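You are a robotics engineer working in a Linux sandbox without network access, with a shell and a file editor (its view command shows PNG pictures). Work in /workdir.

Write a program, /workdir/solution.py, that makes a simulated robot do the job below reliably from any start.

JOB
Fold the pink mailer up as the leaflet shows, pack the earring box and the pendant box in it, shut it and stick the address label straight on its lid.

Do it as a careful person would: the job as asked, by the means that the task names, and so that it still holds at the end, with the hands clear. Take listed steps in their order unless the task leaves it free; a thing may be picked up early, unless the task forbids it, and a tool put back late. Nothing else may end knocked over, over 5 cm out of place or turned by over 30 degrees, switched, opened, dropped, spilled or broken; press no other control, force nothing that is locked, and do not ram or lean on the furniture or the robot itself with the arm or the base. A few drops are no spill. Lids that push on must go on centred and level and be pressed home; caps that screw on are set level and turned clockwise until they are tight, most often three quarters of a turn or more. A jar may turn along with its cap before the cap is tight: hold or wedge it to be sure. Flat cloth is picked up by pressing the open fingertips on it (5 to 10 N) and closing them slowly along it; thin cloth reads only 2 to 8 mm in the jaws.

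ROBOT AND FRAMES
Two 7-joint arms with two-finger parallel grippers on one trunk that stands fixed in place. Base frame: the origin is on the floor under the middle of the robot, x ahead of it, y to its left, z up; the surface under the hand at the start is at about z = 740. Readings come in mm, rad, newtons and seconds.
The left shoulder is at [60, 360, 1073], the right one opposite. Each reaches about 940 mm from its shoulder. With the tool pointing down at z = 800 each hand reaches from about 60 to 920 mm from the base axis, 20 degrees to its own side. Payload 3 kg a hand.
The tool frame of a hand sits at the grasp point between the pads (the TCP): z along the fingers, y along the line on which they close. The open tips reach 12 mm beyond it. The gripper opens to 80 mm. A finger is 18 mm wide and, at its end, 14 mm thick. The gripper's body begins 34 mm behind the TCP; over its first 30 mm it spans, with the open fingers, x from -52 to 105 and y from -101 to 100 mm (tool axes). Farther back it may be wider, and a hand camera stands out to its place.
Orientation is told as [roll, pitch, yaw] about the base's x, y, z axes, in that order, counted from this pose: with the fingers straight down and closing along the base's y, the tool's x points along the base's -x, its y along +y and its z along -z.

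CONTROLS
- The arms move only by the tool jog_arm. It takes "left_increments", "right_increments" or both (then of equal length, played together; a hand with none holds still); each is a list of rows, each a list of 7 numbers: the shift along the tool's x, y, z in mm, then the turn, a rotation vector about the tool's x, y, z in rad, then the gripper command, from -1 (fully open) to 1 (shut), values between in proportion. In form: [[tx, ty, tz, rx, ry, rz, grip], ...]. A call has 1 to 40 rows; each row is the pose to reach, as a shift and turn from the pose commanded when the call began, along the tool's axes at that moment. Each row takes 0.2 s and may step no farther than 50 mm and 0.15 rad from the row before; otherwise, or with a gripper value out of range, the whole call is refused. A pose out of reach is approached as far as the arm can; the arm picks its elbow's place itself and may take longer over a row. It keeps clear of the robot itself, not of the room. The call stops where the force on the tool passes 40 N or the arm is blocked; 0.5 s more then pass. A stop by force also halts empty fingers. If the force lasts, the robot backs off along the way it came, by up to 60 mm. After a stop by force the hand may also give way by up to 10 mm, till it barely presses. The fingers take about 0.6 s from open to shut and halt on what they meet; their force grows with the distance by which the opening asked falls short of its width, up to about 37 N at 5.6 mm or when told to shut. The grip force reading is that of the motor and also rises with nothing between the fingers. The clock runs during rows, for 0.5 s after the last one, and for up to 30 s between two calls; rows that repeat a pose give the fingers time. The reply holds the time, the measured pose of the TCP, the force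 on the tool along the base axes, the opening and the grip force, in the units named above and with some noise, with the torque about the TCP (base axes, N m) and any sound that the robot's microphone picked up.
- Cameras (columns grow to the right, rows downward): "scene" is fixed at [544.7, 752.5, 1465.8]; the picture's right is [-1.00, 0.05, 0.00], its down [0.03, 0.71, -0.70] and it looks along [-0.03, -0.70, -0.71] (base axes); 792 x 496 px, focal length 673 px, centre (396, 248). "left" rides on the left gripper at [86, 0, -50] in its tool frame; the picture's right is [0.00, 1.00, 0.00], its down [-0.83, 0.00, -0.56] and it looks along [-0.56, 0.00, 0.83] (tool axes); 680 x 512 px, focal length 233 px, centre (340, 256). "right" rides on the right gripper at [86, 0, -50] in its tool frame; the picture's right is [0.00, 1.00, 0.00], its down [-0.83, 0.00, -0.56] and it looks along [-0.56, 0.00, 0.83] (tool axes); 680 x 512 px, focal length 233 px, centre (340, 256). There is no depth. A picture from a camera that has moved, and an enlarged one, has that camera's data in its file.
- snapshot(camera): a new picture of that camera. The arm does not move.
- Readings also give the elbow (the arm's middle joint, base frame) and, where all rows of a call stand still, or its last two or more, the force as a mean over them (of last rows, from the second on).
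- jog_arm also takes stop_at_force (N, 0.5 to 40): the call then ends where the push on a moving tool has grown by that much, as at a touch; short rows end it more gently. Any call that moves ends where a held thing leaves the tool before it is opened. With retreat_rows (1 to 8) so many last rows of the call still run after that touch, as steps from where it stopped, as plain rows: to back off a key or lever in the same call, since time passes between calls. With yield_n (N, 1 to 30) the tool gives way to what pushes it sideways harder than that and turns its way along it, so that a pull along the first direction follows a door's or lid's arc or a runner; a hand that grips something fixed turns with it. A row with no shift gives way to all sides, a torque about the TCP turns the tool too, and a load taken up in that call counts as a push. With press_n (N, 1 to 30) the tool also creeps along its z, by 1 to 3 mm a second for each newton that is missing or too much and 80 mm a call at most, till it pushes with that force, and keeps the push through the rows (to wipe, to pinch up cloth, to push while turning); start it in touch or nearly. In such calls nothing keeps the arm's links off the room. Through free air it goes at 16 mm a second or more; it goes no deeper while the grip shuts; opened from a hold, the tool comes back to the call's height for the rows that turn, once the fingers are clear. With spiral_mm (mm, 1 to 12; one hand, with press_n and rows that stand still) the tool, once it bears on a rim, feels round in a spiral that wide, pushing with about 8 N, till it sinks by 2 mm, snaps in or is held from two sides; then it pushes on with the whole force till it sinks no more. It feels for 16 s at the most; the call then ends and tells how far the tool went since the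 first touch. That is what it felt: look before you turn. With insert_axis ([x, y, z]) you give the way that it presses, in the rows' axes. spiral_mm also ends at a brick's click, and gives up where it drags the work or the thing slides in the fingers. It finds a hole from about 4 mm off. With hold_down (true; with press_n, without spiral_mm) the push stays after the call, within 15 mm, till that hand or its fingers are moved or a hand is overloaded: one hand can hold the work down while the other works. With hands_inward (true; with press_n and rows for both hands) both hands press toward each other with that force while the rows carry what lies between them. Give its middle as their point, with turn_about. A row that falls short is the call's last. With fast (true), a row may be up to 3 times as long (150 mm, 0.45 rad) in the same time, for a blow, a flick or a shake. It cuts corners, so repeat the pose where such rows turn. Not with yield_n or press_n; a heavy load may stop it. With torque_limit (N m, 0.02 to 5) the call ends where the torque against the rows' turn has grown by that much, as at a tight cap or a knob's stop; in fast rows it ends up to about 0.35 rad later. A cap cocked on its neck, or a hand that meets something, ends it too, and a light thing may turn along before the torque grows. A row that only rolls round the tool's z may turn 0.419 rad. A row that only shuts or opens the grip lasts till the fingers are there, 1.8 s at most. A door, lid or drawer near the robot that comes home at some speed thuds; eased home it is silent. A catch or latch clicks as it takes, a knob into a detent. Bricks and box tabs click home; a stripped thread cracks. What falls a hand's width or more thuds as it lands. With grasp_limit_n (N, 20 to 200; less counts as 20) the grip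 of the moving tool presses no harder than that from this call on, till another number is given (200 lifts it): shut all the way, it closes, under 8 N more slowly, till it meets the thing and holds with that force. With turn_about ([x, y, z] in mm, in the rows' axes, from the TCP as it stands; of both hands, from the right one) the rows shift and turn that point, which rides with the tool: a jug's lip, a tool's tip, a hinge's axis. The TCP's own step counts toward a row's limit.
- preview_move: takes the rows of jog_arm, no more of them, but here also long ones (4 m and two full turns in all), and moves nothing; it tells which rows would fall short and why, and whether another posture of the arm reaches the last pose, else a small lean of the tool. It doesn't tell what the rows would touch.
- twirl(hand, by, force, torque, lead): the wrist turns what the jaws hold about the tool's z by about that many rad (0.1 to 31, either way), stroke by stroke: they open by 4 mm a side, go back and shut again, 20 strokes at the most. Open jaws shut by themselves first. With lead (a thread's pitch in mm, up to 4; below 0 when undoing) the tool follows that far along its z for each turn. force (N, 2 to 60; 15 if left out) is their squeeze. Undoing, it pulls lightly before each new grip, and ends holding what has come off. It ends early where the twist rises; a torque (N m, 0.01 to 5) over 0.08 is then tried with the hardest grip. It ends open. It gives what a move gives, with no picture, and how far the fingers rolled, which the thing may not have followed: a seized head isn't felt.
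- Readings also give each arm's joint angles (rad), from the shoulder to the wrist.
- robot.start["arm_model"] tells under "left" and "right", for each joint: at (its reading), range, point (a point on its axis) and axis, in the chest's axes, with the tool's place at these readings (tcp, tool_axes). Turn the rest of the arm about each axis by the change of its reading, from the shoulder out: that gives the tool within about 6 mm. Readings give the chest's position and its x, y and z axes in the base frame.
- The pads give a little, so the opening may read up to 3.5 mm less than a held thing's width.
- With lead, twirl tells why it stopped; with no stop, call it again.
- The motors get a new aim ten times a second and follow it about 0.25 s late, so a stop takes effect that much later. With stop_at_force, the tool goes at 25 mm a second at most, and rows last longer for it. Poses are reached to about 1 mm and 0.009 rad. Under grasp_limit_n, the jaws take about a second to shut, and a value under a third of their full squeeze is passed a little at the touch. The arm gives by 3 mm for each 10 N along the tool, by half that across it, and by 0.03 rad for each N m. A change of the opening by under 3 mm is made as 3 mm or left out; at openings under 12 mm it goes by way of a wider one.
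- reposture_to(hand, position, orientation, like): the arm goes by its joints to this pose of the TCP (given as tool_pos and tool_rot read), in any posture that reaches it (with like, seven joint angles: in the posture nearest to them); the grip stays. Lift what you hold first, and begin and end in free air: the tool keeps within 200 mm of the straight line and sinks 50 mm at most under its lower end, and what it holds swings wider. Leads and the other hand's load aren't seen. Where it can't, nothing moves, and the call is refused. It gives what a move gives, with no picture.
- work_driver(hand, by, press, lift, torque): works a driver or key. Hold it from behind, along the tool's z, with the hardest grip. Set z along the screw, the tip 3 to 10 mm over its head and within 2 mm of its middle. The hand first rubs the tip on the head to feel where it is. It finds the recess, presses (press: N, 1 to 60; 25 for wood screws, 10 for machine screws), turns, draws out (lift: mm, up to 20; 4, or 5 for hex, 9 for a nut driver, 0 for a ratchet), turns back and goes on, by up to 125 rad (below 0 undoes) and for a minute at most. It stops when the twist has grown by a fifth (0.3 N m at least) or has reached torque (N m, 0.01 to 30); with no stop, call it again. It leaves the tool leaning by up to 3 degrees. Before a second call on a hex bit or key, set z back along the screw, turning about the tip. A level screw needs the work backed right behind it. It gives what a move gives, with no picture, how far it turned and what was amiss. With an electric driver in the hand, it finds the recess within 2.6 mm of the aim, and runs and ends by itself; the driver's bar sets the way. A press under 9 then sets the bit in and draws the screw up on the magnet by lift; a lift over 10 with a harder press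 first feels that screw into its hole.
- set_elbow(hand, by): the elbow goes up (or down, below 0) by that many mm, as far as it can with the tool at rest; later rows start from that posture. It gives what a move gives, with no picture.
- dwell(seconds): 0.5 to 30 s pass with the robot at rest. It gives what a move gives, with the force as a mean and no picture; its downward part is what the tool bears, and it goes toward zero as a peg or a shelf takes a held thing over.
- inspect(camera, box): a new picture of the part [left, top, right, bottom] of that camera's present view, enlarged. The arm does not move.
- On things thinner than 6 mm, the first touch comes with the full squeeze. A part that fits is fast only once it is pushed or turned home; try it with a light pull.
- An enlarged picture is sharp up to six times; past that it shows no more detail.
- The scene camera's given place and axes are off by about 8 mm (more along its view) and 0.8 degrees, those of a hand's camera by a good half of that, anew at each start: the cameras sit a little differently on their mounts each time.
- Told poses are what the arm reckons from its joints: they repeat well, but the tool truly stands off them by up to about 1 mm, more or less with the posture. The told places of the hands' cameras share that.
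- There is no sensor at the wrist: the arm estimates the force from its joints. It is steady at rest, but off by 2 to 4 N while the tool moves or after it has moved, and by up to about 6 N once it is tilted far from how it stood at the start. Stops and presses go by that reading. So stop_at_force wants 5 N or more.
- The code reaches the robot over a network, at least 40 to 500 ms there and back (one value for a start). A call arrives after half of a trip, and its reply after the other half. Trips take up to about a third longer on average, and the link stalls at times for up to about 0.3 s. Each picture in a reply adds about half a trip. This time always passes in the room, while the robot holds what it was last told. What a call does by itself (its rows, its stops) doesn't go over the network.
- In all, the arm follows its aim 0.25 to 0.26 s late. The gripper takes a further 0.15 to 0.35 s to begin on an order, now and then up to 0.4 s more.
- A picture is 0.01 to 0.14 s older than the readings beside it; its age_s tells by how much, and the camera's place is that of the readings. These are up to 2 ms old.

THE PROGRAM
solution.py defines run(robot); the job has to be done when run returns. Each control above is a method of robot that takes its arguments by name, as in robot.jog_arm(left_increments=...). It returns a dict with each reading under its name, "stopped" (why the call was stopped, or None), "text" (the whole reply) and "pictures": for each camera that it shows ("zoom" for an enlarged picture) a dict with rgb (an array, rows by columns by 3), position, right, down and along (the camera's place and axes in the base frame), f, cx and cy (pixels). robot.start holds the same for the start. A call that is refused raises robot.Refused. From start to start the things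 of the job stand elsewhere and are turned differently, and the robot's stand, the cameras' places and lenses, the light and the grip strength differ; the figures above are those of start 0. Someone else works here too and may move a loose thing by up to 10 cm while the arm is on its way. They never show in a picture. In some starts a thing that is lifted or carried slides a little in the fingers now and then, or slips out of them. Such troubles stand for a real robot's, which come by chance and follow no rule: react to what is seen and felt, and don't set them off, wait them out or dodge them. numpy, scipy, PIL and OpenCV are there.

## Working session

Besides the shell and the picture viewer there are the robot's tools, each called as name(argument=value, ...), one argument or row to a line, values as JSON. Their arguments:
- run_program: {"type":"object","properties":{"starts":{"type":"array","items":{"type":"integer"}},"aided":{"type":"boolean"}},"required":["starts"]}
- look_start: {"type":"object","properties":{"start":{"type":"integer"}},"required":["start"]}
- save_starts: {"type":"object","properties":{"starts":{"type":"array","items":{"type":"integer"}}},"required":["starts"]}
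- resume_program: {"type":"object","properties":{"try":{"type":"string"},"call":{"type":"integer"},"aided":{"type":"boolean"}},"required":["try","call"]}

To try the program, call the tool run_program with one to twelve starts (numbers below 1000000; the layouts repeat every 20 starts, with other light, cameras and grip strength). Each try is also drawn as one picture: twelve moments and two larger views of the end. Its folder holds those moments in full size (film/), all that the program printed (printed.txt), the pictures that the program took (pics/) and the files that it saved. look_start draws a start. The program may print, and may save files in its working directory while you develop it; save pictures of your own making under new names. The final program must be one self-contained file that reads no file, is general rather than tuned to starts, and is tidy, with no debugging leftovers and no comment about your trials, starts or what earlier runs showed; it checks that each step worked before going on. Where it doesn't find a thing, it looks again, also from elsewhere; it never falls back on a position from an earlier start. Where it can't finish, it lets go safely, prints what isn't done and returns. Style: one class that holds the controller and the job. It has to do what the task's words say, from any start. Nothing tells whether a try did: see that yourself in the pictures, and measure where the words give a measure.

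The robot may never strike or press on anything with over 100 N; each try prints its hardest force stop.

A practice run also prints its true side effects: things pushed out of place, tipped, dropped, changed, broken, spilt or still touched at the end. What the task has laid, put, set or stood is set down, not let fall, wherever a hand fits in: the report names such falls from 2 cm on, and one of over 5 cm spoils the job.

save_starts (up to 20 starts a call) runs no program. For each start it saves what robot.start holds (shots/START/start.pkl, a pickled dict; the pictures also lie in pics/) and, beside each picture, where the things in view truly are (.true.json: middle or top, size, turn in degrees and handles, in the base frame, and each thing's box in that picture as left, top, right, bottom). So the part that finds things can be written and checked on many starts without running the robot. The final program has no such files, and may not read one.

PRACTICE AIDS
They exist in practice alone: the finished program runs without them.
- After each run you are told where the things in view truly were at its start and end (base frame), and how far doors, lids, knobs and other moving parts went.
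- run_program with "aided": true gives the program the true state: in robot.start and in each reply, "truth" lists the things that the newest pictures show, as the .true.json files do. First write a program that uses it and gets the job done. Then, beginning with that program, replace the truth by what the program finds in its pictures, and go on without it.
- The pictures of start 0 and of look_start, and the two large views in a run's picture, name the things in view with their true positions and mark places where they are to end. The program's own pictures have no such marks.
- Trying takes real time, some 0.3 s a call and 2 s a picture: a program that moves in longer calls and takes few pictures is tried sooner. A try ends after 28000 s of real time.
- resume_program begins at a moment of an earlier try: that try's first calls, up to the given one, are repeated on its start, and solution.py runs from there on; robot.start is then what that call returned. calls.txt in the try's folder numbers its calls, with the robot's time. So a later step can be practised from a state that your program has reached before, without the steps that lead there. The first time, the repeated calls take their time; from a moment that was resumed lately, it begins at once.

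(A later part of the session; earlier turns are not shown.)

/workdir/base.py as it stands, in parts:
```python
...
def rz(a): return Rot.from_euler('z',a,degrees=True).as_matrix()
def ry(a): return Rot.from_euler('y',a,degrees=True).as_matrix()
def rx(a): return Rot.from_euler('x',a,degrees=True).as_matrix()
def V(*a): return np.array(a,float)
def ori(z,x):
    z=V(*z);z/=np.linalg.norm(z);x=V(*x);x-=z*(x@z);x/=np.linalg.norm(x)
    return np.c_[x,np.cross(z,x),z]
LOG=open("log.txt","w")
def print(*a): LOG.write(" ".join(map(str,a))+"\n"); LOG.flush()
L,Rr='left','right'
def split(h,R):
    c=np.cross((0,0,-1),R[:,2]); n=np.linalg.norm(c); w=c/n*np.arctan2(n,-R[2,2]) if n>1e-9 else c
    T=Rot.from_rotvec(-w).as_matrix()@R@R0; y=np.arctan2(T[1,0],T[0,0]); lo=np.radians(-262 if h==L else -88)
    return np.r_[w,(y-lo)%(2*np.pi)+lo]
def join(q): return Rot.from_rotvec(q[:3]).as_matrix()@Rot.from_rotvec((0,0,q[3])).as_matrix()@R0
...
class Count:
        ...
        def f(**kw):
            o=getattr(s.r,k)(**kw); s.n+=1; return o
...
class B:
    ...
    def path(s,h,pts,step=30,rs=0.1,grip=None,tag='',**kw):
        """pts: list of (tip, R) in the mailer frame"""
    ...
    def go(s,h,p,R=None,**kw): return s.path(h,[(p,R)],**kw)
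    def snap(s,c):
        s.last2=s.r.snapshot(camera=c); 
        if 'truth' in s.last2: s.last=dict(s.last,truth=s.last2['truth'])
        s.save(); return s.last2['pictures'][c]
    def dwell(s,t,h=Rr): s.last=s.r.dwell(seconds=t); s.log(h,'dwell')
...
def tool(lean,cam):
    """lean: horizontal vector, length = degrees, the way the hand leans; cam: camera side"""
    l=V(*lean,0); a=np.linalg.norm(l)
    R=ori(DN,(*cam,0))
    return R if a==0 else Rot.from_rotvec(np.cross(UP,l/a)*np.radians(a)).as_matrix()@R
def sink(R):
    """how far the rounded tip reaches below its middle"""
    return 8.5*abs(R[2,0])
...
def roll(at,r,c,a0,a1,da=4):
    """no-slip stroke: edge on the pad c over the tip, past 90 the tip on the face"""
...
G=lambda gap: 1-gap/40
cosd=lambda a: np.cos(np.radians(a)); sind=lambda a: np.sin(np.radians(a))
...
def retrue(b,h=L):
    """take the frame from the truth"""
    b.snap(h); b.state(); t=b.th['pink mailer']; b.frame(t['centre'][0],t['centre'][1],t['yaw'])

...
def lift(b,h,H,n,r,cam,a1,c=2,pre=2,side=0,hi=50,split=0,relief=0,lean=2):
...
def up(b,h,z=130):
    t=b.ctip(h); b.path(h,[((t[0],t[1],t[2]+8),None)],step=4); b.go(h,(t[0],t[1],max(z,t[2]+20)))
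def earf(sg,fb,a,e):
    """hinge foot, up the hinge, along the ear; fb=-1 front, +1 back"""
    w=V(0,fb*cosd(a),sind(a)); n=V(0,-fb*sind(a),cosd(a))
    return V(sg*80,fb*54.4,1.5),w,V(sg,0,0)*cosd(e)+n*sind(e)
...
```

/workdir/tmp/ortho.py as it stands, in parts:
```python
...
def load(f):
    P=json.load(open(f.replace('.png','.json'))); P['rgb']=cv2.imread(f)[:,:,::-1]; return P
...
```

resume_program(
  try="032_start17",
  call=81,
  aided=true,
)

```text
start 17: the program ran to its end; ended at 251 s after 57 calls; force stops 0; side effects: order box is still touched; order box right inner is still touched; picture: runs/033_start17/film.png
truly, at the start (base frame, mm): pink mailer middle [478.0, -8.0, 741.0], turned -93.0 degrees; earring box middle [499.0, 317.0, 760.0], turned -87.0 degrees; pink mailer inside top [482.0, -8.0, 743.0], turned -93.0 degrees; pendant box middle [609.0, 323.0, 760.0], turned -87.0 degrees; address label middle [530.0, -325.0, 815.0], turned -87.0 degrees; order board middle [559.0, 320.0, 745.0], turned -87.0 degrees; label feeder middle [573.0, -323.0, 777.0], turned -87.0 degrees; pink mailer right lid wing middle [642.0, -110.0, 741.0], turned to 0.0 degrees (shut 90.0, open 0.0); pink mailer right back ear middle [557.0, -115.0, 741.0], turned to 0.0 degrees (shut 90.0, open 0.0); pink mailer left inner wall middle [486.0, 173.0, 741.0], turned to 0.0 degrees (shut 90.0, open 0.0); pink mailer right inner wall middle [470.0, -189.0, 741.0], turned to 0.0 degrees (shut 90.0, open 0.0); pink mailer right wall top middle [472.0, -156.0, 741.0], turned to 0.0 degrees (shut 90.0, open 0.0); pink mailer right outer wall middle [473.0, -122.0, 741.0], turned to -0.0 degrees (shut 90.0, open 0.0); pink mailer lid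 middle [645.0, -15.0, 741.0], turned to -0.0 degrees (shut 90.0, open 0.0); pink mailer left wall top middle [485.0, 140.0, 741.0], turned to 0.0 degrees (shut 90.0, open 0.0); pink mailer back wall middle [563.0, -12.0, 741.0], turned to -0.0 degrees (shut 90.0, open 0.0)
truly, at the end (base frame, mm): pink mailer middle [407.0, -7.0, 742.0], turned -92.0 degrees; earring box middle [499.0, 317.0, 760.0], turned -87.0 degrees; pink mailer inside top [411.0, -8.0, 743.0], turned -92.0 degrees; pendant box middle [609.0, 323.0, 760.0], turned -87.0 degrees; address label middle [530.0, -325.0, 815.0], turned -87.0 degrees; pink mailer right outer wall middle [403.0, -121.0, 742.0], turned to -0.0 degrees (shut 90.0, open 0.0); pink mailer right wall top middle [402.0, -155.0, 741.0], turned to -0.2 degrees (shut 90.0, open 0.0); pink mailer right back ear middle [487.0, -96.0, 765.0], turned to 75.3 degrees (shut 90.0, open 0.0); pink mailer right front ear middle [370.0, -93.0, 773.0], turned to 73.1 degrees (shut 90.0, open 0.0); pink mailer right inner wall middle [401.0, -188.0, 741.0], turned to 0.2 degrees (shut 90.0, open 0.0); pink mailer left inner wall middle [413.0, 170.0, 758.0], turned to 11.1 degrees (shut 90.0, open 0.0); pink mailer back wall middle [492.0, -10.0, 741.0], turned to 0.0 degrees (shut 90.0, open 0.0); pink mailer left wall top middle [412.0, 140.0, 743.0], turned to 16.8 degrees (shut 90.0, open 0.0); pink mailer front wall middle [350.0, -6.0, 772.0], turned to 84.5 degrees (shut 90.0, open 0.0); pink mailer right lid wing middle [572.0, -107.0, 742.0], turned to 0.1 degrees (shut 90.0, open 0.0); pink mailer left outer wall middle [411.0, 107.0, 742.0], turned to 0.3 degrees (shut 90.0, open 0.0)
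truly, parts that move: pink mailer right lid wing turns from 90 (shut) to 0 (open) degrees: 0 at the start, 0 to 0.1 on the way, 0.1 at the end; pink mailer right back ear turns from 90 (shut) to 0 (open) degrees: 0 at the start, 0 to 129.5 on the way, 75.3 at the end; pink mailer left inner wall turns from 90 (shut) to 0 (open) degrees: 0 at the start, 0 to 27.3 on the way, 11.1 at the end; pink mailer right inner wall turns from 90 (shut) to 0 (open) degrees: 0 at the start, 0 to 0.2 on the way, 0.2 at the end; pink mailer right wall top turns from 90 (shut) to 0 (open) degrees: 0 at the start, -0.2 to 0 on the way, -0.2 at the end; pink mailer right outer wall turns from 90 (shut) to 0 (open) degrees: -0 at the start, -0 to 0.1 on the way, -0 at the end; pink mailer lid turns from 90 (shut) to 0 (open) degrees: -0 at the start, -0 to -0 on the way, 0 at the end; pink mailer left wall top turns from 90 (shut) to 0 (open) degrees: 0 at the start, -0.2 to 37.3 on the way, 16.8 at the end
```

```bash
cd /workdir; ./lg
```

```text
/workdir/runs/033_start17/
#83 159 r[150. 85. 100.] e[ 0.5 -0.4 0.1] F[-1 0 0] g30 oF[-4 -6 24] M=406,-8,742,-92,0 fw=85 lfe=73
#84 166 r[150. 83. 70.5] e[ 0.5 -0.6 0.3] F[ 0 -1 -1] g0 oF[-4 -6 24] M=406,-8,742,-92,0 lfe=73
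#85 168 r[150. 83. 5.5] e[ 0.1 -0.1 0.6] F[0 0 0] g0 oF[-4 -6 25] M=406,-8,742,-92,0 lfe=73
#86 169 r[150. 83. -0.] e[ 0.2 -0. 0.9] F[0 1 0] g0 oF[-4 -6 24] M=406,-8,742,-92,0 lfe=73
#87 170 catch r[142. 83. -0.] e[0.4 0.1 0.8] F[3 1 1] g0 oF[-4 -6 24] M=406,-8,742,-92,0 lfe=73
#88 171 catch r[140.4 83. -0. ] e[1.9 0.1 0.9] F[4 2 0] g0 oF[-4 -6 24] M=406,-8,742,-92,0 lfe=73
edge at 49.306115981434345
#89 175 lift r[129. 83. 34.2] e[ 0.6 -0. 0.9] F[3 2 1] g0 oF[-4 -6 24] M=406,-8,742,-92,0 lfe=73 rbe=43 rfe=73
#91 178 lift r[87.6 83. 50. ] e[ 0.7 -0.6 0.5] F[ 0 0 -1] g0 oF[-3 -6 24] M=406,-8,742,-92,0 lfe=73 rbe=97 rfe=73
#93 181 lift r[63.1 83. 39.9] e[-0. -0.5 0.3] F[0 1 1] g0 oF[-3 -6 24] M=407,-8,742,-92,0 lfe=73 rbe=130 rfe=73
#95 188 dwell r[63.1 83. 39.9] e[ 0.1 -0.5 0.4] F[0 0 0] g0 oF[-4 -6 24] M=407,-8,742,-92,0 lfe=73 rbe=129 rfe=73
#96 190 r[115.5 83. 44.7] e[-0.1 -0. 0.5] F[-1 0 0] g0 oF[-4 -6 25] M=407,-8,742,-92,0 lfe=73 rbe=75 rfe=73
#97 191 r[115.5 83. 52.7] e[-0. -0.8 0.4] F[0 1 0] g0 oF[-4 -6 24] M=407,-8,742,-92,0 lfe=73 rbe=75 rfe=73
#98 192 r[115.5 83. 130. ] e[ 0.1 -0.7 0.2] F[-1 0 0] g0 oF[-4 -6 25] M=407,-8,742,-92,0 fw=85 lfe=73 rbe=75 rfe=73
#100 194 l[-116. 26. 4.1] e[-0. 0.7 -0.2] F[-1 -2 3] g80 oF[-1 0 0] M=406,-7,742,-92,0 fw=85 lfe=73 rbe=75 rfe=73
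#101 195 l[-116. 26. 130.] e[-0.1 0.2 -0.8] F[ 0 -2 0] g80 oF[-1 0 0] M=406,-7,742,-92,0 lfe=73 rbe=75 rfe=73
#102 196 l[-150. 60. 130.] e[ 0.4 0. -0.5] F[ 1 -2 1] g80 oF[-1 0 0] M=406,-7,742,-92,0 lfe=73 rbe=75 rfe=73
#104 198 r[115. 26. 100.6] e[ 0.6 -0.6 0.3] F[0 1 0] g80 oF[ 2 -2 1] M=406,-7,742,-92,0 fw=85 lfe=73 rbe=75 rfe=73
#105 199 r[115. 26. 7.6] e[-0.3 0.4 -0.2] F[-1 1 0] g80 oF[-1 -2 -1] M=406,-7,742,-92,0 fw=85 rbe=75 rfe=73
#106 201 hold r[115. 26. -3.9] e[0.1 0.2 7.1] F[ 3 -6 21] g80 oF[-1 -3 -1] M=406,-7,742,-92,0 fw=85 rbe=75 rfe=73
#107 203 l[-150. 83. 70.5] e[ 0.2 -0.3 -0.4] F[-1 -3 2] g0 oF[ 3 -6 20] M=406,-7,742,-92,0 rbe=75 rfe=73
#108 204 l[-150. 83. 5.5] e[ 0.2 -0.6 -0.3] F[-1 -2 1] g0 oF[ 3 -6 20] M=406,-7,742,-92,0 rbe=75 rfe=73
#109 205 l[-150. 83. -0.] e[0.6 0.1 0.8] F[-2 -2 4] g0 oF[ 3 -6 20] M=406,-7,742,-92,0 rbe=75 rfe=73
#110 207 catch l[-142. 83. -0.] e[-0.9 0.4 0.7] F[-4 0 3] g0 oF[ 3 -6 20] M=407,-7,742,-92,0 rbe=75 rfe=73
#111 207 catch l[-140.9 83. -0. ] e[-1.9 0.4 0.8] F[-7 0 4] g0 oF[ 3 -6 20] M=407,-7,742,-92,0 rbe=75 rfe=73
edge at 49.85249994040208
#112 211 lift l[-129.2 83. 34.7] e[-1.2 0.4 -0.2] F[-4 -2 4] g0 oF[ 3 -5 20] M=407,-7,742,-92,0 lbe=42 lfe=73 rbe=75 rfe=73
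#114 215 lift l[-87. 83. 50.5] e[0.6 0.4 0.8] F[-1 1 6] g0 oF[ 3 -5 20] M=407,-7,742,-92,0 lbe=99 lfe=73 rbe=75 rfe=73
#116 218 lift l[-53.8 83. 31.2] e[ 0.8 -0.1 0.6] F[ 0 -2 2] g0 oF[ 3 -6 21] M=407,-7,742,-92,0 lbe=144 lfe=73 rbe=75 rfe=73
#118 225 dwell l[-53.8 83. 31.2] e[0.8 0. 0.4] F[ 0 -1 2] g0 oF[ 3 -5 20] M=407,-7,742,-92,0 lbe=145 lfe=73 rbe=75 rfe=73
#119 228 l[-108.4 83. 48.3] e[ 0.3 -0.2 -0. ] F[1 0 2] g0 oF[ 3 -5 20] M=407,-7,742,-92,0 lbe=85 lfe=73 rbe=75 rfe=73
#120 229 l[-108.4 83. 56.3] e[-0. 0.5 -0.1] F[ 0 -2 1] g0 oF[ 3 -5 20] M=407,-7,742,-92,0 lbe=85 lfe=73 rbe=75 rfe=73
#121 230 l[-108.4 83. 90. ] e[ 0.6 -0. -0.2] F[-2 -3 1] g0 oF[ 3 -5 19] M=407,-7,742,-92,0 lbe=85 lfe=73 rbe=75 rfe=73
#123 231 l[-229.3 -0. 70.5] e[ 0.3 -0.9 -0.2] F[2 0 0] g0 oF[ 3 -5 21] M=407,-7,742,-92,0 fw=84 rbe=75 rfe=73
#124 232 l[-229.3 -0. 5.5] e[ 0.1 -0.3 0.1] F[1 0 1] g0 oF[ 3 -6 21] M=407,-7,742,-92,0 fw=84 rbe=75 rfe=73
#125 234 l[-229.3 -0. -0. ] e[0.4 0.3 0.8] F[-1 -1 4] g0 oF[ 2 -5 20] M=407,-7,742,-92,0 fw=84 rbe=75 rfe=73
#126 235 catch l[-221.3 -0. -0. ] e[-1.6 0.1 0.8] F[-7 -2 7] g0 oF[ 3 -5 20] M=407,-7,742,-92,0 fw=84 lfe=73 rbe=75 rfe=73
edge at 62.58413903776355
#127 237 lift l[-219.9 -0. 17.2] e[-1.5 -0.2 -0.9] F[-6 -4 0] g0 oF[ 3 -4 20] M=407,-7,742,-92,0 fw=84 lfe=73 liw=4 low=2 lwt=5 rbe=75 rfe=73
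#129 239 lift l[-208.9 -0. 41. ] e[-1.5 -0.4 -1. ] F[-5 -1 1] g0 oF[ 3 -4 20] M=407,-7,742,-92,0 fw=84 lfe=73 liw=17 lwt=21 rbe=75 rfe=73
#131 241 lift l[-188. 0. 58.5] e[-0.9 -0. 0.3] F[-3 -2 3] g0 oF[ 3 -4 20] M=407,-7,742,-92,0 lbe=85 lfe=73 liw=27 lwt=37 rbe=75 rfe=73
#133 247 dwell l[-188. 0. 58.5] e[-0.8 0.1 0.4] F[-3 -2 3] g0 oF[ 3 -4 20] M=407,-7,742,-92,0 lbe=85 lfe=73 liw=27 lwt=37 rbe=75 rfe=73
#134 249 l[-233. 0. 68.5] e[ 0.5 -0.5 -0.5] F[ 3 -2 0] g0 oF[ 3 -4 19] M=407,-7,742,-92,0 fw=84 liw=11 lwt=17 rbe=75 rfe=73
#135 250 l[-233. 0. 76.5] e[ 0.3 -0.4 -0.3] F[-1 -1 0] g0 oF[ 3 -4 20] M=407,-7,742,-92,0 fw=84 liw=11 lwt=17 rbe=75 rfe=73
#136 250 l[-233. 0. 100.] e[ 0.5 -0.1 -0.2] F[ 1 -1 -1] g0 oF[ 2 -3 19] M=407,-7,742,-92,0 fw=84 liw=11 lwt=17 rbe=75 rfe=73
#137 250 l[-233. 0. 100.] e[ 0.5 -0.1 -0.2] F[ 1 -1 -1] g0 oF[ 2 -3 19] M=407,-7,742,-92,0 fw=84 liw=11 lwt=17 rbe=75 rfe=73
```

```bash
cd /workdir
cat >> base.py <<'E'
def earpose(a,e,out=0,th=64,r0=29,w0=40):
    H,w,r=earf(1,1,a,e); d=w*cosd(th)+r*sind(th)
    return H+w*w0+r*r0+d*out,ori(-d,w)
E
cat > /tmp/x.py <<'E'
def run(robot):
    b=B(robot); up(b,Rr); retrue(b,Rr)
    b.go(L,(-229,-60,180))
    e=b.ang['rbe']
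    b.path(Rr,[earpose(0,e,60)],grip=G(30)); b.path(Rr,[earpose(0,e)],step=12); b.path(Rr,[earpose(0,e)]*2,grip=1,tag='pinch')
    A=np.arange(3,88.1,2.5); E=np.interp(A,[0,30,72,90],[e,e,30,30])
    P=[earpose(a,k) for a,k in zip(A,E)]
    for i in range(0,len(P),7):
        b.path(Rr,P[i:i+7],tag='raise'); b.snap('scene')
    b.dwell(3); b.snap(L)
E
./mk 33 137
```

```text
(no output)
```

resume_program(
  try="033_start17",
  call=137,
  aided=true,
)

```text
start 17: the program ran to its end; ended at 273 s after 17 calls; force stops 0; side effects: order box right back ear is still touched; picture: runs/034_start17/film.png
truly, at the start (base frame, mm): pink mailer middle [478.0, -8.0, 741.0], turned -93.0 degrees; earring box middle [499.0, 317.0, 760.0], turned -87.0 degrees; pink mailer inside top [482.0, -8.0, 743.0], turned -93.0 degrees; pendant box middle [609.0, 323.0, 760.0], turned -87.0 degrees; address label middle [530.0, -325.0, 815.0], turned -87.0 degrees; order board middle [559.0, 320.0, 745.0], turned -87.0 degrees; label feeder middle [573.0, -323.0, 777.0], turned -87.0 degrees; pink mailer right lid wing middle [642.0, -110.0, 741.0], turned to 0.0 degrees (shut 90.0, open 0.0); pink mailer right back ear middle [557.0, -115.0, 741.0], turned to 0.0 degrees (shut 90.0, open 0.0); pink mailer left inner wall middle [486.0, 173.0, 741.0], turned to 0.0 degrees (shut 90.0, open 0.0); pink mailer right inner wall middle [470.0, -189.0, 741.0], turned to 0.0 degrees (shut 90.0, open 0.0); pink mailer right wall top middle [472.0, -156.0, 741.0], turned to 0.0 degrees (shut 90.0, open 0.0); pink mailer right outer wall middle [473.0, -122.0, 741.0], turned to -0.0 degrees (shut 90.0, open 0.0); pink mailer lid middle [645.0, -15.0, 741.0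], turned to -0.0 degrees (shut 90.0, open 0.0); pink mailer left wall top middle [485.0, 140.0, 741.0], turned to 0.0 degrees (shut 90.0, open 0.0); pink mailer back wall middle [563.0, -12.0, 741.0], turned to -0.0 degrees (shut 90.0, open 0.0)
truly, at the end (base frame, mm): pink mailer middle [408.0, -7.0, 742.0], turned -93.0 degrees; earring box middle [499.0, 317.0, 760.0], turned -87.0 degrees; pink mailer inside top [412.0, -7.0, 743.0], turned -93.0 degrees; pendant box middle [609.0, 323.0, 760.0], turned -87.0 degrees; address label middle [530.0, -325.0, 815.0], turned -87.0 degrees; pink mailer right back ear middle [460.0, -106.0, 776.0], turned to 44.2 degrees (shut 90.0, open 0.0); pink mailer right lid wing middle [521.0, -106.0, 837.0], turned to 0.1 degrees (shut 90.0, open 0.0); pink mailer right outer wall middle [403.0, -121.0, 742.0], turned to 0.3 degrees (shut 90.0, open 0.0); pink mailer right wall top middle [401.0, -155.0, 742.0], turned to -0.2 degrees (shut 90.0, open 0.0); pink mailer right front ear middle [369.0, -92.0, 773.0], turned to 72.9 degrees (shut 90.0, open 0.0); pink mailer right inner wall middle [400.0, -188.0, 742.0], turned to 0.1 degrees (shut 90.0, open 0.0); pink mailer back wall middle [479.0, -10.0, 768.0], turned to 55.5 degrees (shut 90.0, open 0.0); pink mailer lid middle [525.0, -12.0, 836.0], turned to -0.1 degrees (shut 90.0, open 0.0); pink mailer front wall middle [350.0, -4.0, 771.0], turned to 84.2 degrees (shut 90.0, open 0.0); pink mailer tuck flap middle [569.0, -14.0, 902.0], turned to -0.0 degrees (shut 90.0, open 0.0); pink mailer left inner wall middle [415.0, 170.0, 758.0], turned to 11.1 degrees (shut 90.0, open 0.0)
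truly, parts that move: pink mailer right lid wing turns from 90 (shut) to 0 (open) degrees: 0 at the start, 0 to 0.1 on the way, 0.1 at the end; pink mailer right back ear turns from 90 (shut) to 0 (open) degrees: 0 at the start, 0 to 129.5 on the way, 44.2 at the end; pink mailer left inner wall turns from 90 (shut) to 0 (open) degrees: 0 at the start, 0 to 27.3 on the way, 11.1 at the end; pink mailer right inner wall turns from 90 (shut) to 0 (open) degrees: 0 at the start, 0 to 0.2 on the way, 0.1 at the end; pink mailer right wall top turns from 90 (shut) to 0 (open) degrees: 0 at the start, -0.2 to 0 on the way, -0.2 at the end; pink mailer right outer wall turns from 90 (shut) to 0 (open) degrees: -0 at the start, -0 to 0.3 on the way, 0.3 at the end; pink mailer lid turns from 90 (shut) to 0 (open) degrees: -0 at the start, -0.1 to -0 on the way, -0.1 at the end; pink mailer left wall top turns from 90 (shut) to 0 (open) degrees: 0 at the start, -0.2 to 37.3 on the way, 16.8 at the end
```

```bash
cd /workdir; ./lg
```

```text
/workdir/runs/034_start17/
#138 251 r[115. 26. 4.1] e[ 0.2 0.2 -0.5] F[0 0 0] g80 oF[ 1 -2 -1] M=407,-7,742,-92,0 fw=84 liw=11 lwt=17 rbe=75 rfe=73
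#139 253 r[115. 26. 130.] e[ 0.6 0.1 -0.1] F[ 0 0 -1] g80 oF[ 0 -1 1] M=407,-7,742,-92,0 fw=84 lfe=73 liw=11 lwt=17 rbe=75 rfe=73
#141 254 l[-229. -60. 180.] e[ 1. -0.1 -0.4] F[ 2 -1 1] g0 oF[1 0 0] M=407,-7,742,-92,0 fw=84 lfe=73 liw=11 lwt=17 rbe=75 rfe=73
#142 262 r[101. 120.7 81.7] e[-0.1 -0. 0.3] F[0 1 0] g30 oF[ 1 -2 2] M=407,-7,742,-92,0 lbe=85 liw=11 rbe=75 rfe=73
#143 263 r[87.4 94.4 29.6] e[ 0.1 0.1 -0.1] F[1 2 1] g30 oF[ 1 -2 2] M=407,-7,742,-92,0 fw=84 lbe=85 rbe=75 rfe=73
#144 265 pinch r[87.4 94.4 29.6] e[-0. 0.1 0.1] F[1 1 1] g3 oF[ 1 -2 2] M=407,-7,742,-92,0 fw=84 lbe=85 rbe=75 rfe=73
#145 267 raise r[87.4 83.8 40.5] e[-0.4 -0.2 0.9] F[0 1 1] g3 oF[ 1 -3 1] M=407,-6,742,-92,1 bw=17 fw=84 lbe=85 rbe=75 rfe=73
#147 269 raise r[90.2 71.2 46.8] e[-0.1 -0.6 0.2] F[1 1 2] g3 oF[-2 -1 0] M=406,-6,742,-92,0 bw=35 fw=84 lbe=85 rbe=69 rfe=73
#149 271 raise r[98.4 60.6 46.9] e[-0. 0.2 0.4] F[2 1 2] g3 oF[ 3 -3 2] M=407,-6,742,-92,0 bw=52 fw=84 lbe=85 rbe=50 rfe=73
#151 272 raise r[101.5 59.8 48. ] e[0. 0. 0.] F[2 1 2] g3 oF[0 0 2] M=408,-7,742,-93,1 bw=56 fw=84 liw=11 rbe=44 rfe=73 right hand out of reach, approached as far as the arm can: row 3 (row 3: joint 6, 7 at its end (1 is
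time_s: 272.2
left_tool_pos: [354.9, 222.6, 931.4]
left_tool_rot: [0.035, 0.002, -0.034]
left_force: [-0.5, 0.0, 2.4]
left_moment: [0.13, -0.02, 0.1]
left_finger_gap: 0.0
left_finger_force: 24.6
left_joint angles: [-0.054, -0.501, 0.592, 2.911, 0.372, 0.71, 0.15]
left_elbow: [-29.1, 309.1, 1383.2]
right_tool_pos: [459.4, -118.0, 796.6]
right_tool_rot: [-0.492, 0.628, -2.78]
right_force: [1.2, -1.8, 2.3]
right_moment: [0.02, 0.52, 0.26]
right_finger_gap: 2.8
right_finger_force: 45.0
right_joint angles: [-0.632, 0.895, 0.874, 2.702, -0.133, -0.571, -3.644]
right_elbow: [323.0, -473.9, 1229.0]
ri
```

```bash
cd /workdir; python3 -c "
import pickle;s=pickle.load(open('shots/17/start.pkl','rb'))
m=s['arm_model']
import pprint;pprint.pprint(m,width=200)
print([k for k in s])
"; grep -h 'joint angles' runs/034_start17/log.txt
```

```text
{'left': {'at': [0.00995, -0.12147, 0.00471, 2.32321, 0.00244, 0.93934, 0.01326],
          'axis': [[0.0, 0.0, -1.0], [0.0099, 1.0, 0.0], [0.1211, -0.0012, -0.9926], [0.0146, 0.9999, 0.0006], [-0.8074, 0.0114, 0.5899], [0.0132, 0.9999, -0.0014], [-0.0004, 0.0014, 1.0]],
          'point': [[60.0, 360.0, 0.0], [60.0, 360.0, 0.0], [21.7, 360.4, 313.7], [103.6, 359.2, 323.7], [462.3, 354.0, 163.7], [462.3, 354.0, 163.7], [550.4, 352.7, 56.8]],
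          'range': [[-2.86234, 2.86234], [-1.72788, 1.72788], [-2.86234, 2.86234], [0.10472, 3.03687], [-2.86234, 2.86234], [-0.57596, 3.12414], [-3.64774, 2.07694]],
          'slides': [False, False, False, False, False, False, False],
          'tcp': [550.4, 352.6, -43.2],
          'tool_axes': [[-1.0, -0.0002, -0.0004], [-0.0002, 1.0, -0.0014], [0.0004, -0.0014, -1.0]]},
 'right': {'at': [0.21485, 0.14224, 0.07505, 1.92039, -0.01152, 1.07984, 0.29374],
           'axis': [[0.0, 0.0, 1.0], [-0.2132, 0.977, 0.0], [0.1386, 0.0302, 0.9899], [-0.2851, 0.9584, 0.0106], [0.8436, 0.2562, -0.4719], [-0.2903, 0.9569, 0.0005], [-0.0006, 0.0004, -1.0]],
           'point': [[60.0, -360.0, 0.0], [60.0, -360.0, 0.0], [103.8, -350.4, 312.8], [182.0, -327.0, 301.1], [543.5, -218.3, 192.6], [543.5, -218.3, 192.6], [627.7, -192.7, 85.6]],
           'range': [[-2.86234, 2.86234], [-1.72788, 1.72788], [-2.86234, 2.86234], [0.10472, 3.03687], [-2.86234, 2.86234], [-0.57596, 3.12414], [-3.64774, 2.07694]],
           'slides': [False, False, False, False, False, False, False],
           'tcp': [627.6, -192.7, -14.4],
           'tool_axes': [[-1.0, -0.0008, 0.0006], [-0.0008, 1.0, 0.0004], [-0.0006, 0.0004, -1.0]]}}
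['stopped', 'text', 'time_s', 'left_tool_pos', 'left_tool_rot', 'left_force', 'left_moment', 'left_finger_gap', 'left_finger_force', 'left_joint angles', 'left_elbow', 'right_tool_pos', 'right_tool_rot', 'right_force', 'right_moment', 'right_finger_gap', 'right_finger_force', 'right_joint angles', 'right_elbow', 'chest position', 'chest axes', 'pictures', 'arm_model']
left_joint angles: [-0.054, -0.501, 0.592, 2.911, 0.372, 0.71, 0.15]
right_joint angles: [-0.632, 0.895, 0.874, 2.702, -0.133, -0.571, -3.644]
```

```bash
cd /workdir; cat > kin.py <<'E'
import pickle,numpy as np
from scipy.spatial.transform import Rotation as Rot
RESUME=None
exec(open('/workdir/base.py').read().replace('LOG=open("log.txt","w")','').replace('def print(','def print_('))
AM=pickle.load(open('/workdir/shots/17/start.pkl','rb'))['arm_model']; CH=V(0,0,1073)
def rod(a,t):
    K=np.array([[0,-a[2],a[1]],[a[2],0,-a[0]],[-a[1],a[0],0]]); return np.eye(3)+np.sin(t)*K+(1-np.cos(t))*K@K
def fk(h,q):
    m=AM[h]; R=np.eye(3); p=np.zeros(3); A=[];P=[]
    for i in range(7):
        a=V(*m['axis'][i]); a/=np.linalg.norm(a); c=V(*m['point'][i])
        A.append(R@a); P.append(R@c+p+CH); Q=rod(a,q[i]-m['at'][i]); p=R@(c-Q@c)+p; R=R@Q
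    return R@V(*m['tcp'])+p+CH,R@np.array(m['tool_axes']).T,np.array(A),np.array(P)
def ik(h,p,R,q,n=40,center=.3):
    rg=np.array(AM[h]['range']); q=q.copy()
    for k in range(n):
        x,Q,A,P=fk(h,q); e=np.r_[(p-x)/300,Rot.from_matrix(R@Q.T).as_rotvec()]
        J=np.r_[np.cross(A,x-P).T/300,A.T]; Ji=J.T@np.linalg.inv(J@J.T+1e-4*np.eye(6))
        g=np.exp(-(q-rg[:,0])/.25)-np.exp(-(rg[:,1]-q)/.25)
        dq=Ji@e+(np.eye(7)-Ji@J)@g*center*(k<n-5)
        q=np.clip(q+dq*min(1,.3/max(1e-9,np.abs(dq).max())),rg[:,0],rg[:,1])
    return q,np.linalg.norm(e),np.minimum(q-rg[:,0],rg[:,1]-q)
def follow(h,poses,O=(400,-10,740),yaw=-90,show=True,n=25):
    M=rz(yaw); q=V(*AM[h]['at']); x,Q,_,_=fk(h,q); out=[]
    for j,(t,R) in enumerate(poses):
        R=M@R; p=V(*O)+M@V(*t)-12*R[:,2]
        a,b=split(h,Q),split(h,R); m=int(np.linalg.norm(b-a)/.3)+1
        for k in range(1,m+1): q,e,mg=ik(h,x+(p-x)*k/m,join(a+(b-a)*k/m),q,n)
        x,Q=p,R; out.append(mg.min() if e<.01 else -e)
        if show: print(j,q.round(2),'err %.3f margin %.2f j%d'%(e,mg.min(),mg.argmin()+1),'yaw %.0f'%np.degrees(b[3]))
    return out
np.set_printoptions(precision=2)
E
cat > /tmp/k.py <<'E'
from kin import *
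for th in (64,50,40):
  for ee in (30,45):
    A=np.array([0,30,45,60,72,88]); E=np.interp(A,[0,30,72,90],[75,75,ee,ee])
    print(th,ee); follow(Rr,[earpose(a,e,th=th) for a,e in zip(A,E)])
E
PYTHONPATH=. python3 /tmp/k.py
```

```text
Traceback (most recent call last):
  File "/tmp/k.py", line 1, in <module>
    from kin import *
  File "/workdir/kin.py", line 4, in <module>
    exec(open('/workdir/base.py').read().replace('LOG=open("log.txt","w")','').replace('def print(','def print_('))
    ~~~~^^^^^^^^^^^^^^^^^^^^^^^^^^^^^^^^^^^^^^^^^^^^^^^^^^^^^^^^^^^^^^^^^^^^^^^^^^^^^^^^^^^^^^^^^^^^^^^^^^^^^^^^^^^
  File "<string>", line 1, in <module>
ModuleNotFoundError: No module named 'cv2'
```

```bash
cd /workdir; cat > k <<'E'
#!/bin/bash
cd /workdir; PYTHONPATH=/workdir:$PYTHONPATH python3 /tmp/k.py
E
chmod +x k; ./k
```

```text
64 30
0 [-0.16  0.67  0.58  2.1   0.06  0.81 -2.87] err 0.000 margin 0.77 j7 yaw 183
1 [-0.07  0.44  0.52  2.51 -0.2   0.1  -2.67] err 0.000 margin 0.53 j4 yaw 187
2 [-0.18  0.55  0.48  2.64 -0.49 -0.39 -2.78] err 0.000 margin 0.19 j6 yaw 199
3 [-0.46  0.81  0.62  2.67 -0.54 -0.58 -3.32] err 0.081 margin 0.00 j6 yaw 215
4 [-0.63  0.99  0.63  2.62 -0.84 -0.58 -3.55] err 0.093 margin 0.00 j6 yaw 231
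5 [-0.38  0.95  0.41  2.71 -0.76 -0.58 -3.65] err 0.657 margin 0.00 j6 yaw 239
64 45
0 [-0.16  0.67  0.58  2.1   0.06  0.81 -2.87] err 0.000 margin 0.77 j7 yaw 183
1 [-0.07  0.44  0.52  2.51 -0.2   0.1  -2.67] err 0.000 margin 0.53 j4 yaw 187
2 [ 0.05  0.48  0.33  2.65 -0.41 -0.38 -2.69] err 0.000 margin 0.19 j6 yaw 195
3 [-0.14  0.66  0.48  2.73 -0.27 -0.58 -3.19] err 0.254 margin 0.00 j6 yaw 206
4 [-0.29  0.82  0.52  2.77 -0.4  -0.58 -3.5 ] err 0.531 margin 0.00 j6 yaw 218
5 [-0.14  0.85  0.34  2.91 -0.43 -0.58 -3.65] err 1.098 margin 0.00 j6 yaw 224
50 30
0 [-0.15  0.81  0.57  1.88  0.05  1.15 -2.87] err 0.000 margin 0.77 j7 yaw 185
1 [-0.23  0.52  0.68  2.36 -0.13  0.47 -2.78] err 0.000 margin 0.68 j4 yaw 189
2 [-0.52  0.61  0.82  2.54 -0.51  0.08 -2.83] err 0.000 margin 0.50 j4 yaw 201
3 [-0.47  0.68  0.6   2.55 -1.04 -0.27 -2.77] err 0.000 margin 0.30 j6 yaw 217
4 [-0.5   0.77  0.57  2.57 -1.01 -0.43 -3.18] err 0.000 margin 0.15 j6 yaw 233
5 [-0.24  0.76  0.4   2.72 -0.61 -0.58 -3.63] err 0.363 margin 0.00 j6 yaw 239
50 45
0 [-0.15  0.81  0.57  1.88  0.05  1.15 -2.87] err 0.000 margin 0.77 j7 yaw 185
1 [-0.23  0.52  0.68  2.36 -0.13  0.47 -2.78] err 0.000 margin 0.68 j4 yaw 189
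2 [-0.39  0.53  0.74  2.55 -0.45  0.07 -2.75] err 0.000 margin 0.49 j4 yaw 198
3 [-0.09  0.51  0.37  2.64 -0.68 -0.38 -2.76] err 0.000 margin 0.19 j6 yaw 209
4 [-0.12  0.61  0.4   2.71 -0.47 -0.58 -3.22] err 0.096 margin 0.00 j6 yaw 219
5 [ 0.16  0.67  0.22  2.83 -0.27 -0.58 -3.41] err 0.686 margin 0.00 j6 yaw 224
40 30
0 [-0.12  0.92  0.55  1.7   0.05  1.38 -2.87] err 0.000 margin 0.78 j7 yaw 187
1 [-0.24  0.59  0.69  2.23 -0.09  0.72 -2.82] err 0.000 margin 0.81 j4 yaw 190
2 [-0.57  0.66  0.91  2.44 -0.39  0.36 -2.93] err 0.000 margin 0.59 j4 yaw 203
3 [-0.77  0.82  0.92  2.5  -1.02  0.16 -2.84] err 0.000 margin 0.53 j4 yaw 219
4 [-0.82  0.91  0.87  2.48 -1.44  0.06 -2.83] err 0.000 margin 0.56 j4 yaw 234
5 [-1.01  1.15  1.02  2.47 -2.38  0.31 -2.21] err 0.000 margin 0.48 j5 yaw 239
40 45
0 [-0.12  0.92  0.55  1.7   0.05  1.38 -2.87] err 0.000 margin 0.78 j7 yaw 187
1 [-0.24  0.59  0.69  2.23 -0.09  0.72 -2.82] err 0.000 margin 0.81 j4 yaw 190
2 [-0.47  0.58  0.85  2.45 -0.34  0.35 -2.86] err 0.000 margin 0.59 j4 yaw 199
3 [-0.48  0.59  0.74  2.55 -0.87  0.01 -2.67] err 0.000 margin 0.49 j4 yaw 210
4 [-0.04  0.51  0.28  2.63 -0.82 -0.39 -2.83] err 0.000 margin 0.18 j6 yaw 221
5 [ 0.34  0.56  0.09  2.78 -0.28 -0.58 -3.26] err 0.335 margin 0.00 j6 yaw 224
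```

```bash
cd /workdir; cat > geo.py <<'E'
from kin import *
# hand boxes in tool axes from the TIP: (x0,x1,y0,y1,depth0,depth1)
def hand(gap):
    g=gap/2
    return dict(body=(-21,21,-101,101,46,117),black=(-52,-20,-18,18,56,94),cam=(78,114,-14,14,62,98),brk=(20,80,-14,14,72,110),wrist=(-48,48,-48,48,124,260),
      f1=(-9,9,g,g+14,0,20),f2=(-9,9,-g-14,-g,0,20),k1=(-10,10,g,g+26,28,46),k2=(-10,10,-g-26,-g,28,46))
def sdf(P,pose,bx):
    t,R=pose; q=(P-t)@R; q=q*[1,1,-1]; c=V(bx[0]+bx[1],bx[2]+bx[3],bx[4]+bx[5])/2; e=V(bx[1]-bx[0],bx[3]-bx[2],bx[5]-bx[4])/2
    d=np.abs(q-c)-e
    if bx[4]==124: d=np.c_[np.hypot(q[:,0],q[:,1])-50,d[:,2]]
    return np.linalg.norm(np.maximum(d,0),axis=1)+np.minimum(d.max(1),0)
def surf(pose,bx,st=6):
    t,R=pose; ax=[np.linspace(bx[2*i],bx[2*i+1],int((bx[2*i+1]-bx[2*i])/st)+2) for i in range(3)]
    q=np.stack(np.meshgrid(*ax,indexing='ij'),-1); m=np.zeros(q.shape[:3],bool); m[[0,-1]]=m[:,[0,-1]]=m[:,:,[0,-1]]=True
    q=q[m]
    if bx[4]==124: q[:,:2]*=(50/np.maximum(50,np.hypot(q[:,0],q[:,1])))[:,None]
    return t+(q*[1,1,-1])@R.T
def fill(poly,st=4):
    p=np.array(poly,float); e=np.concatenate([np.linspace(a,b,int(np.linalg.norm(b-a)/2)+2) for a,b in zip(p,np.roll(p,-1,0))])
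    g=np.stack(np.meshgrid(np.arange(p[:,0].min(),p[:,0].max(),st),np.arange(p[:,1].min(),p[:,1].max(),st)),-1).reshape(-1,2)
    g=g[[cv2.pointPolygonTest(p.astype('f'),tuple(map(float,x)),False)>0 for x in g]]
    return np.c_[np.r_[e,g],np.zeros(len(e)+len(g))]
mir=lambda P:[(-x,y) for x,y in P]
rect=lambda a,b,c,d:[(a,c),(b,c),(b,d),(a,d)]
flp=lambda P:[(x,-y) for x,y in P]
EAR=[(80,58),(130,58),(130,100),(105,112.5),(80,115)]; WING=[(73,120),(90,124),(105,136),(125,166),(125,199),(73,218)]
PAN=dict(base=(None,None,None,rect(-83,83,-54.4,54.4)),fw=('base',(0,-54.4),(-1,0),rect(-80,80,-116,-54.4)),bw=('base',(0,54.4),(1,0),rect(-80,80,54.4,116)),
  l=('bw',(0,116),(1,0),rect(-73,73,116,221)),tf=('l',(0,221),(1,0),[(-68,221),(68,221),(68,258),(50,275),(-50,275),(-68,258)]))
for k,sg,f in(('r',1,lambda P:P),('l',-1,mir)):
    ax=(0,-sg)
    PAN[k+'fe']=('fw',(80*sg,0),ax,f(flp(EAR))); PAN[k+'be']=('bw',(80*sg,0),ax,f(EAR)); PAN[k+'lw']=('l',(73*sg,0),ax,f(WING))
    PAN[k+'ow']=('base',(83*sg,0),ax,f(rect(83,144,-56,56))); PAN[k+'wt']=(k+'ow',(144*sg,0),ax,f(rect(144,150.7,-52,52)))
    PAN[k+'iw']=(k+'wt',(150.7*sg,0),ax,f([(150.7,-52),(210.2,-49),(210.2,49),(150.7,52)]))
PTS={k:fill(v[3]) for k,v in PAN.items()}
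def tf(k,A):
    par,c,ax,_=PAN[k]
    if par is None: return np.eye(3),V(0,0,1.5)
    R,p=tf(par,A); Q=rod(V(*ax,0),np.radians(A.get(k,0))); c=V(*c,0)
    return R@Q,p+R@(c-Q@c)
def card(A): return {k:PTS[k]@tf(k,A)[0].T+tf(k,A)[1] for k in PAN}
def clear(pose,gap,A,other=None,ogap=3,skip=(),top=4):
    C=card(A); out=[]
    for n,bx in hand(gap).items():
        for k,P in C.items():
            if n[0]=='f' and k in skip or n[0]=='k' and k in skip and False: continue
            out.append((sdf(P,pose,bx).min()-1.5,n,k))
        S=surf(pose,bx)
        if n[0]!='f': out.append((S[:,2].min(),n,'table'))
        if other is not None:
            for m,ob in hand(ogap).items(): out.append((sdf(S,other,ob).min(),n,'other '+m))
    out=[o for o in sorted(out) if not(o[1][0]=='k' and o[2] in skip and o[0]>-1.6)]
    return out[:top]
def fmt(c): return ' '.join(f'{n}-{k}:{d:.0f}' for d,n,k in c)
E
cat > /tmp/k.py <<'E'
from geo import *
def ep(a,e,th,r0,w0):
    H,w,r=earf(1,1,a,e); d=w*cosd(th)+r*sind(th); return H+w*w0+r*r0,ori(-d,r)
for e in (75,60,52,45,38):
  res=[]
  for th in (24,28,32,36,40,44):
    for r0,w0 in ((28,34),(32,36),(28,40),(32,42),(36,38)):
        P=ep(88,e,th,r0,w0); c=clear(P,3,dict(fw=85,bw=88,rfe=82,lfe=82,lbe=85,rbe=e),skip=('rbe',),top=3)
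        res.append((c[0][0],th,r0,w0,fmt(c),'umin %.0f'%surf(P,hand(3)['body'])[:,0].min()))
  print(e); [print('  ',*r[1:]) for r in sorted(res)[::-1][:5]]
E
./k
```

```text
75
   36 32 42 k1-rfe:12 body-rfe:13 f1-rfe:13 umin -7
   36 28 40 body-rfe:12 black-rlw:12 k1-rfe:14 umin -8
   32 32 42 black-rlw:11 f1-rfe:14 k1-rfe:15 umin -8
   32 32 36 k1-rfe:10 body-rfe:10 black-rlw:11 umin -8
   28 36 38 black-rlw:10 f1-rfe:11 k1-rfe:11 umin -7
60
   36 32 42 body-fw:8 black-rlw:9 body-rfe:10 umin 14
   32 36 38 k1-rfe:7 body-fw:7 body-rfe:8 umin 14
   36 28 40 black-rlw:6 body-fw:7 body-rfe:9 umin 12
   32 32 36 black-rlw:5 body-fw:5 k1-rfe:7 umin 12
   40 32 42 body-fw:5 body-rfe:6 k1-rfe:8 umin 15
52
   36 32 42 black-rlw:5 body-fw:8 body-rfe:9 umin 26
   40 32 42 body-fw:5 body-rfe:5 black-rlw:10 umin 28
   32 36 38 black-rlw:5 body-fw:7 body-rfe:8 umin 27
   36 36 38 body-fw:4 body-rfe:5 black-rlw:9 umin 29
   40 28 40 body-fw:3 body-rfe:3 black-rlw:7 umin 26
45
   40 32 42 body-fw:5 body-rfe:6 black-rlw:6 umin 41
   36 36 38 body-fw:4 black-rlw:5 body-rfe:5 umin 41
   40 28 40 body-fw:3 black-rlw:3 body-rfe:4 umin 38
   36 32 36 body-fw:2 black-rlw:2 body-rfe:3 umin 38
   36 32 42 black-rlw:2 body-fw:8 body-rfe:9 umin 38
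38
   44 36 38 cam-riw:5 body-fw:6 body-rfe:7 umin 59
   44 32 42 black-rlw:5 body-fw:6 body-rfe:7 umin 56
   40 36 38 black-rlw:4 body-fw:7 body-rfe:8 umin 57
   40 32 36 black-rlw:2 body-fw:3 body-rfe:4 umin 54
   44 28 40 body-fw:2 body-rfe:3 black-rlw:3 umin 53
```

```bash
cd /workdir; python3 - <<'E'
s=open('base.py').read()
s=s[:s.index('def earpose(')]
s+='''
def earpose(a,e,out=0,th=36,r0=32,w0=41):
    H,w,r=earf(1,1,a,e); d=w*cosd(th)+r*sind(th)
    return H+w*w0+r*r0+d*out,ori(-d,r)
def uv(a): return V(cosd(a),sind(a))
def rollpose(sg,al,ph,gap,c=12,lam=0,v=-8,fwd=5,ds=0,dz=0):
    """inner finger on the inner wall; lam = outward lean"""
    be=al+ph; J=V(83,1.5)+61*uv(al)+6.7*uv(al+ph/2); q=uv(be); n=V(q[1],-q[0])*1.5
    upv=uv(90-lam); out=uv(-lam)
    if be<90-lam: pad=J+59.5*q+n-c*upv+14*out
    elif be<180-lam: pad=J+(59.5-c)*q+n+14*out
    else: pad=J+(45.5-c)*q+n
    m=pad+out*gap/2+V(ds,dz)
    R=ry(sg*lam)@rx(fwd)@tool((0,0),(0,-1))
    return V(sg*m[0],v,m[1]+sink(rx(fwd)@tool((0,0),(0,-1)))*(be>90)),R,G(gap)
'''
open('base.py','w').write(s)
E
cat > /tmp/k.py <<'E'
from geo import *
Hh=earpose(88,58)
for lam in (0,10):
  for al,ph,g in ((0,28,70),(45,45,70),(70,55,70),(90,65,70),(90,90,70),(90,120,46),(90,150,30),(90,180,10)):
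    P=rollpose(-1,al,ph,g,lam=lam)
    print(lam,al,ph,P[0].round(),fmt(clear(P[:2],g,dict(fw=85,bw=88,rfe=82,lfe=88,lbe=88,rbe=58,low=al,lwt=ph/2,liw=ph/2),Hh,skip=('liw','lwt','low'))))
follow(Rr,[earpose(a,e) for a,e in ((0,75),(30,75),(60,66),(88,58))])
print(fmt(clear(earpose(0,75),30,dict(fw=85,rfe=82,rbe=75),skip=('rbe',))))
E
./k
```

```text
0 0 28 [-253.   -8.   18.] body-liw:29 k1-table:45 k2-table:45 black-liw:53
0 45 45 [-179.   -8.   98.] body-liw:30 black-llw:42 body-llw:49 body-l:49
0 70 55 [-126.   -8.  106.] black-llw:23 body-liw:34 black-l:39 black-tf:44
0 90 65 [-86.  -8.  90.] black-l:19 black-llw:19 black-tf:21 body-other body:22
0 90 90 [-80.  -8.  69.] body-other body:7 black-llw:18 black-l:18 black-tf:23
0 90 120 [-70.  -8.  51.] body-other body:-5 f1-lfe:10 f1-lbe:12 black-l:18
0 90 150 [-73.  -8.  37.] body-other body:-5 f1-lfe:5 f1-lbe:7 k1-lfe:9
0 90 180 [-80.  -8.  30.] body-other body:-2 f1-lfe:2 k1-lfe:2 f1-lbe:4
10 0 28 [-250.   -8.    9.] k1-table:25 body-liw:29 body-table:35 k2-table:42
10 45 45 [-178.   -8.   90.] body-liw:31 body-llw:49 black-llw:49 body-l:51
10 70 55 [-125.   -8.   97.] black-llw:22 body-liw:36 f2-lfe:44 black-l:48
10 90 65 [-85.  -8.  82.] black-llw:19 black-l:20 black-tf:25 body-other body:32
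10 90 90 [-79.  -8.  63.] body-other body:18 black-llw:18 black-l:18 black-tf:26
10 90 120 [-70.  -8.  47.] body-other body:4 f1-lfe:10 f1-lbe:11 black-llw:18
10 90 150 [-73.  -8.  34.] body-other body:-1 f1-lfe:5 f1-lbe:6 k1-lfe:10
10 90 180 [-80.  -8.  29.] k2-lwt:-6 k2-liw:-6 k2-lfe:1 f1-lfe:1
0 [0.21 0.88 0.18 1.61 0.32 1.53 0.09] err 0.000 margin 0.85 j2 yaw 8
1 [0.29 0.48 0.17 2.16 0.33 0.85 0.02] err 0.000 margin 0.87 j4 yaw 10
2 [ 0.28  0.33  0.34  2.56  0.64  0.1  -0.39] err 0.000 margin 0.47 j4 yaw 20
3 [ 0.27  0.54  0.37  2.78  0.23 -0.58 -0.23] err 0.244 margin 0.00 j6 yaw 32
body-table:16 black-rlw:16 black-table:19 black-l:23
```

```bash
cd /workdir
cat > /tmp/k.py <<'E'
from geo import *
rng=np.random.default_rng(0); rg=np.array(AM[Rr]['range'])
for x0 in (400,):
 for a,e in ((0,75),(30,75),(50,65),(70,52),(88,48)):
    t,R=earpose(a,e,th=39,w0=42); M=rz(-90); R=M@R; p=V(x0,-10,740)+M@t-12*R[:,2]; S=[]
    for k in range(50):
        q,er,mg=ik(Rr,p,R,rg[:,0]+rng.random(7)*(rg[:,1]-rg[:,0]),40,center=0.02)
        if er<.005 and q[1]>0: S.append((fk(Rr,q)[3][3].round(),q,mg.min()))
    print(x0,a,e)
    for el,q,m in sorted(S,key=lambda s:s[1][2])[::2]: print('  ',el,q,'%.2f'%m)
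E
./k
```

```text
400 0 75
   [ 240.  -87. 1083.] [ 1.23  1.46 -1.26  1.56  1.37  2.17 -0.43] 0.27
   [ 250.  -98. 1117.] [ 1.18  1.32 -1.12  1.57  1.23  2.05 -0.4 ] 0.41
   [ 264. -117. 1152.] [ 1.09  1.17 -0.95  1.58  1.08  1.92 -0.35] 0.56
   [ 272. -130. 1168.] [ 1.03  1.1  -0.85  1.59  1.    1.85 -0.31] 0.63
   [ 301. -186. 1209.] [ 0.75  0.91 -0.47  1.62  0.74  1.65 -0.18] 0.82
   [ 310. -206. 1217.] [ 0.64  0.87 -0.34  1.63  0.65  1.6  -0.13] 0.86
   [ 372. -437. 1133.] [-0.46  1.24  1.    1.66 -0.39  1.48  0.58] 0.49
   [ 365. -474. 1054.] [-0.6   1.55  1.26  1.62 -0.72  1.64  0.78] 0.18
400 30 75
   [  94.  -37. 1036.] [ 1.72  1.67 -1.51  2.1   1.7   1.98 -0.55] 0.06
   [  96.  -36. 1061.] [ 1.71  1.58 -1.47  2.1   1.64  1.9  -0.56] 0.15
   [ 196. -165. 1297.] [ 1.19  0.61 -0.73  2.15  0.88  1.03 -0.33] 0.88
   [ 216. -199. 1310.] [ 0.98  0.52 -0.51  2.17  0.73  0.94 -0.25] 0.87
   [ 218. -202. 1311.] [ 0.96  0.52 -0.49  2.17  0.72  0.93 -0.24] 0.87
   [ 254. -272. 1320.] [ 0.39  0.46  0.08  2.2   0.4   0.8  -0.03] 0.84
   [ 315. -425. 1267.] [-0.5   0.76  0.93  2.2  -0.42  0.8   0.55] 0.84
400 50 65
   [  11.  -39. 1039.] [ 1.98  1.65 -1.45  2.41  1.93  1.72 -0.76] 0.08
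   [ 137. -153. 1314.] [ 1.52  0.56 -0.92  2.4   1.3   0.72 -0.8 ] 0.64
   [ 191. -228. 1342.] [ 0.94  0.36 -0.35  2.43  1.    0.45 -0.65] 0.60
   [ 219. -274. 1345.] [ 0.43  0.33  0.14  2.47  0.72  0.33 -0.47] 0.57
   [ 308. -282. 1271.] [ 0.26  0.67  0.16  1.89 -2.81 -0.58 -3.38] 0.00
   [ 235. -305. 1343.] [ 0.12  0.35  0.41  2.5   0.49  0.27 -0.3 ] 0.54
   [ 247. -330. 1339.] [-0.08  0.39  0.58  2.51  0.25  0.24 -0.12] 0.53
   [ 279. -407. 1311.] [-0.5   0.57  0.86  2.49 -0.53  0.28  0.45] 0.55
   [ 290. -592. 1068.] [-1.04  1.52  1.33  2.38 -1.58  1.13  0.97] 0.20
400 70 52
   [ -46.  -51. 1068.] [ 2.15  1.52 -1.32  2.61  2.22  1.42 -1.13] 0.21
   [ 169. -209. 1341.] [ 1.15  0.37 -0.48  2.48  1.89  0.34 -1.69] 0.56
   [ 198. -243. 1344.] [ 0.73  0.33 -0.06  2.46  1.9   0.21 -1.78] 0.58
   [ 268. -344. 1324.] [-0.09  0.45  0.44  2.68 -0.47 -0.31  0.16] 0.27
   [ 282. -339. 1311.] [-0.14  0.54  0.67  2.23  2.78 -0.12 -2.98] 0.08
   [ 293. -389. 1300.] [-0.43  0.65  1.05  2.62  0.88 -0.35 -1.09] 0.22
   [ 311. -411. 1276.] [-0.5   0.77  1.15  2.56  1.12 -0.44 -1.38] 0.14
400 88 48
   [ -46.  -67. 1171.] [ 2.17  1.16 -1.18  2.66  2.5   0.94 -1.63] 0.36
   [ 292. -488. 1264.] [-0.77  0.79  1.02  2.52 -2.68  0.4   1.85] 0.19
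   [ 250. -625. 1086.] [-1.18  1.42  1.13  2.63 -2.48  0.79  1.08] 0.31
```

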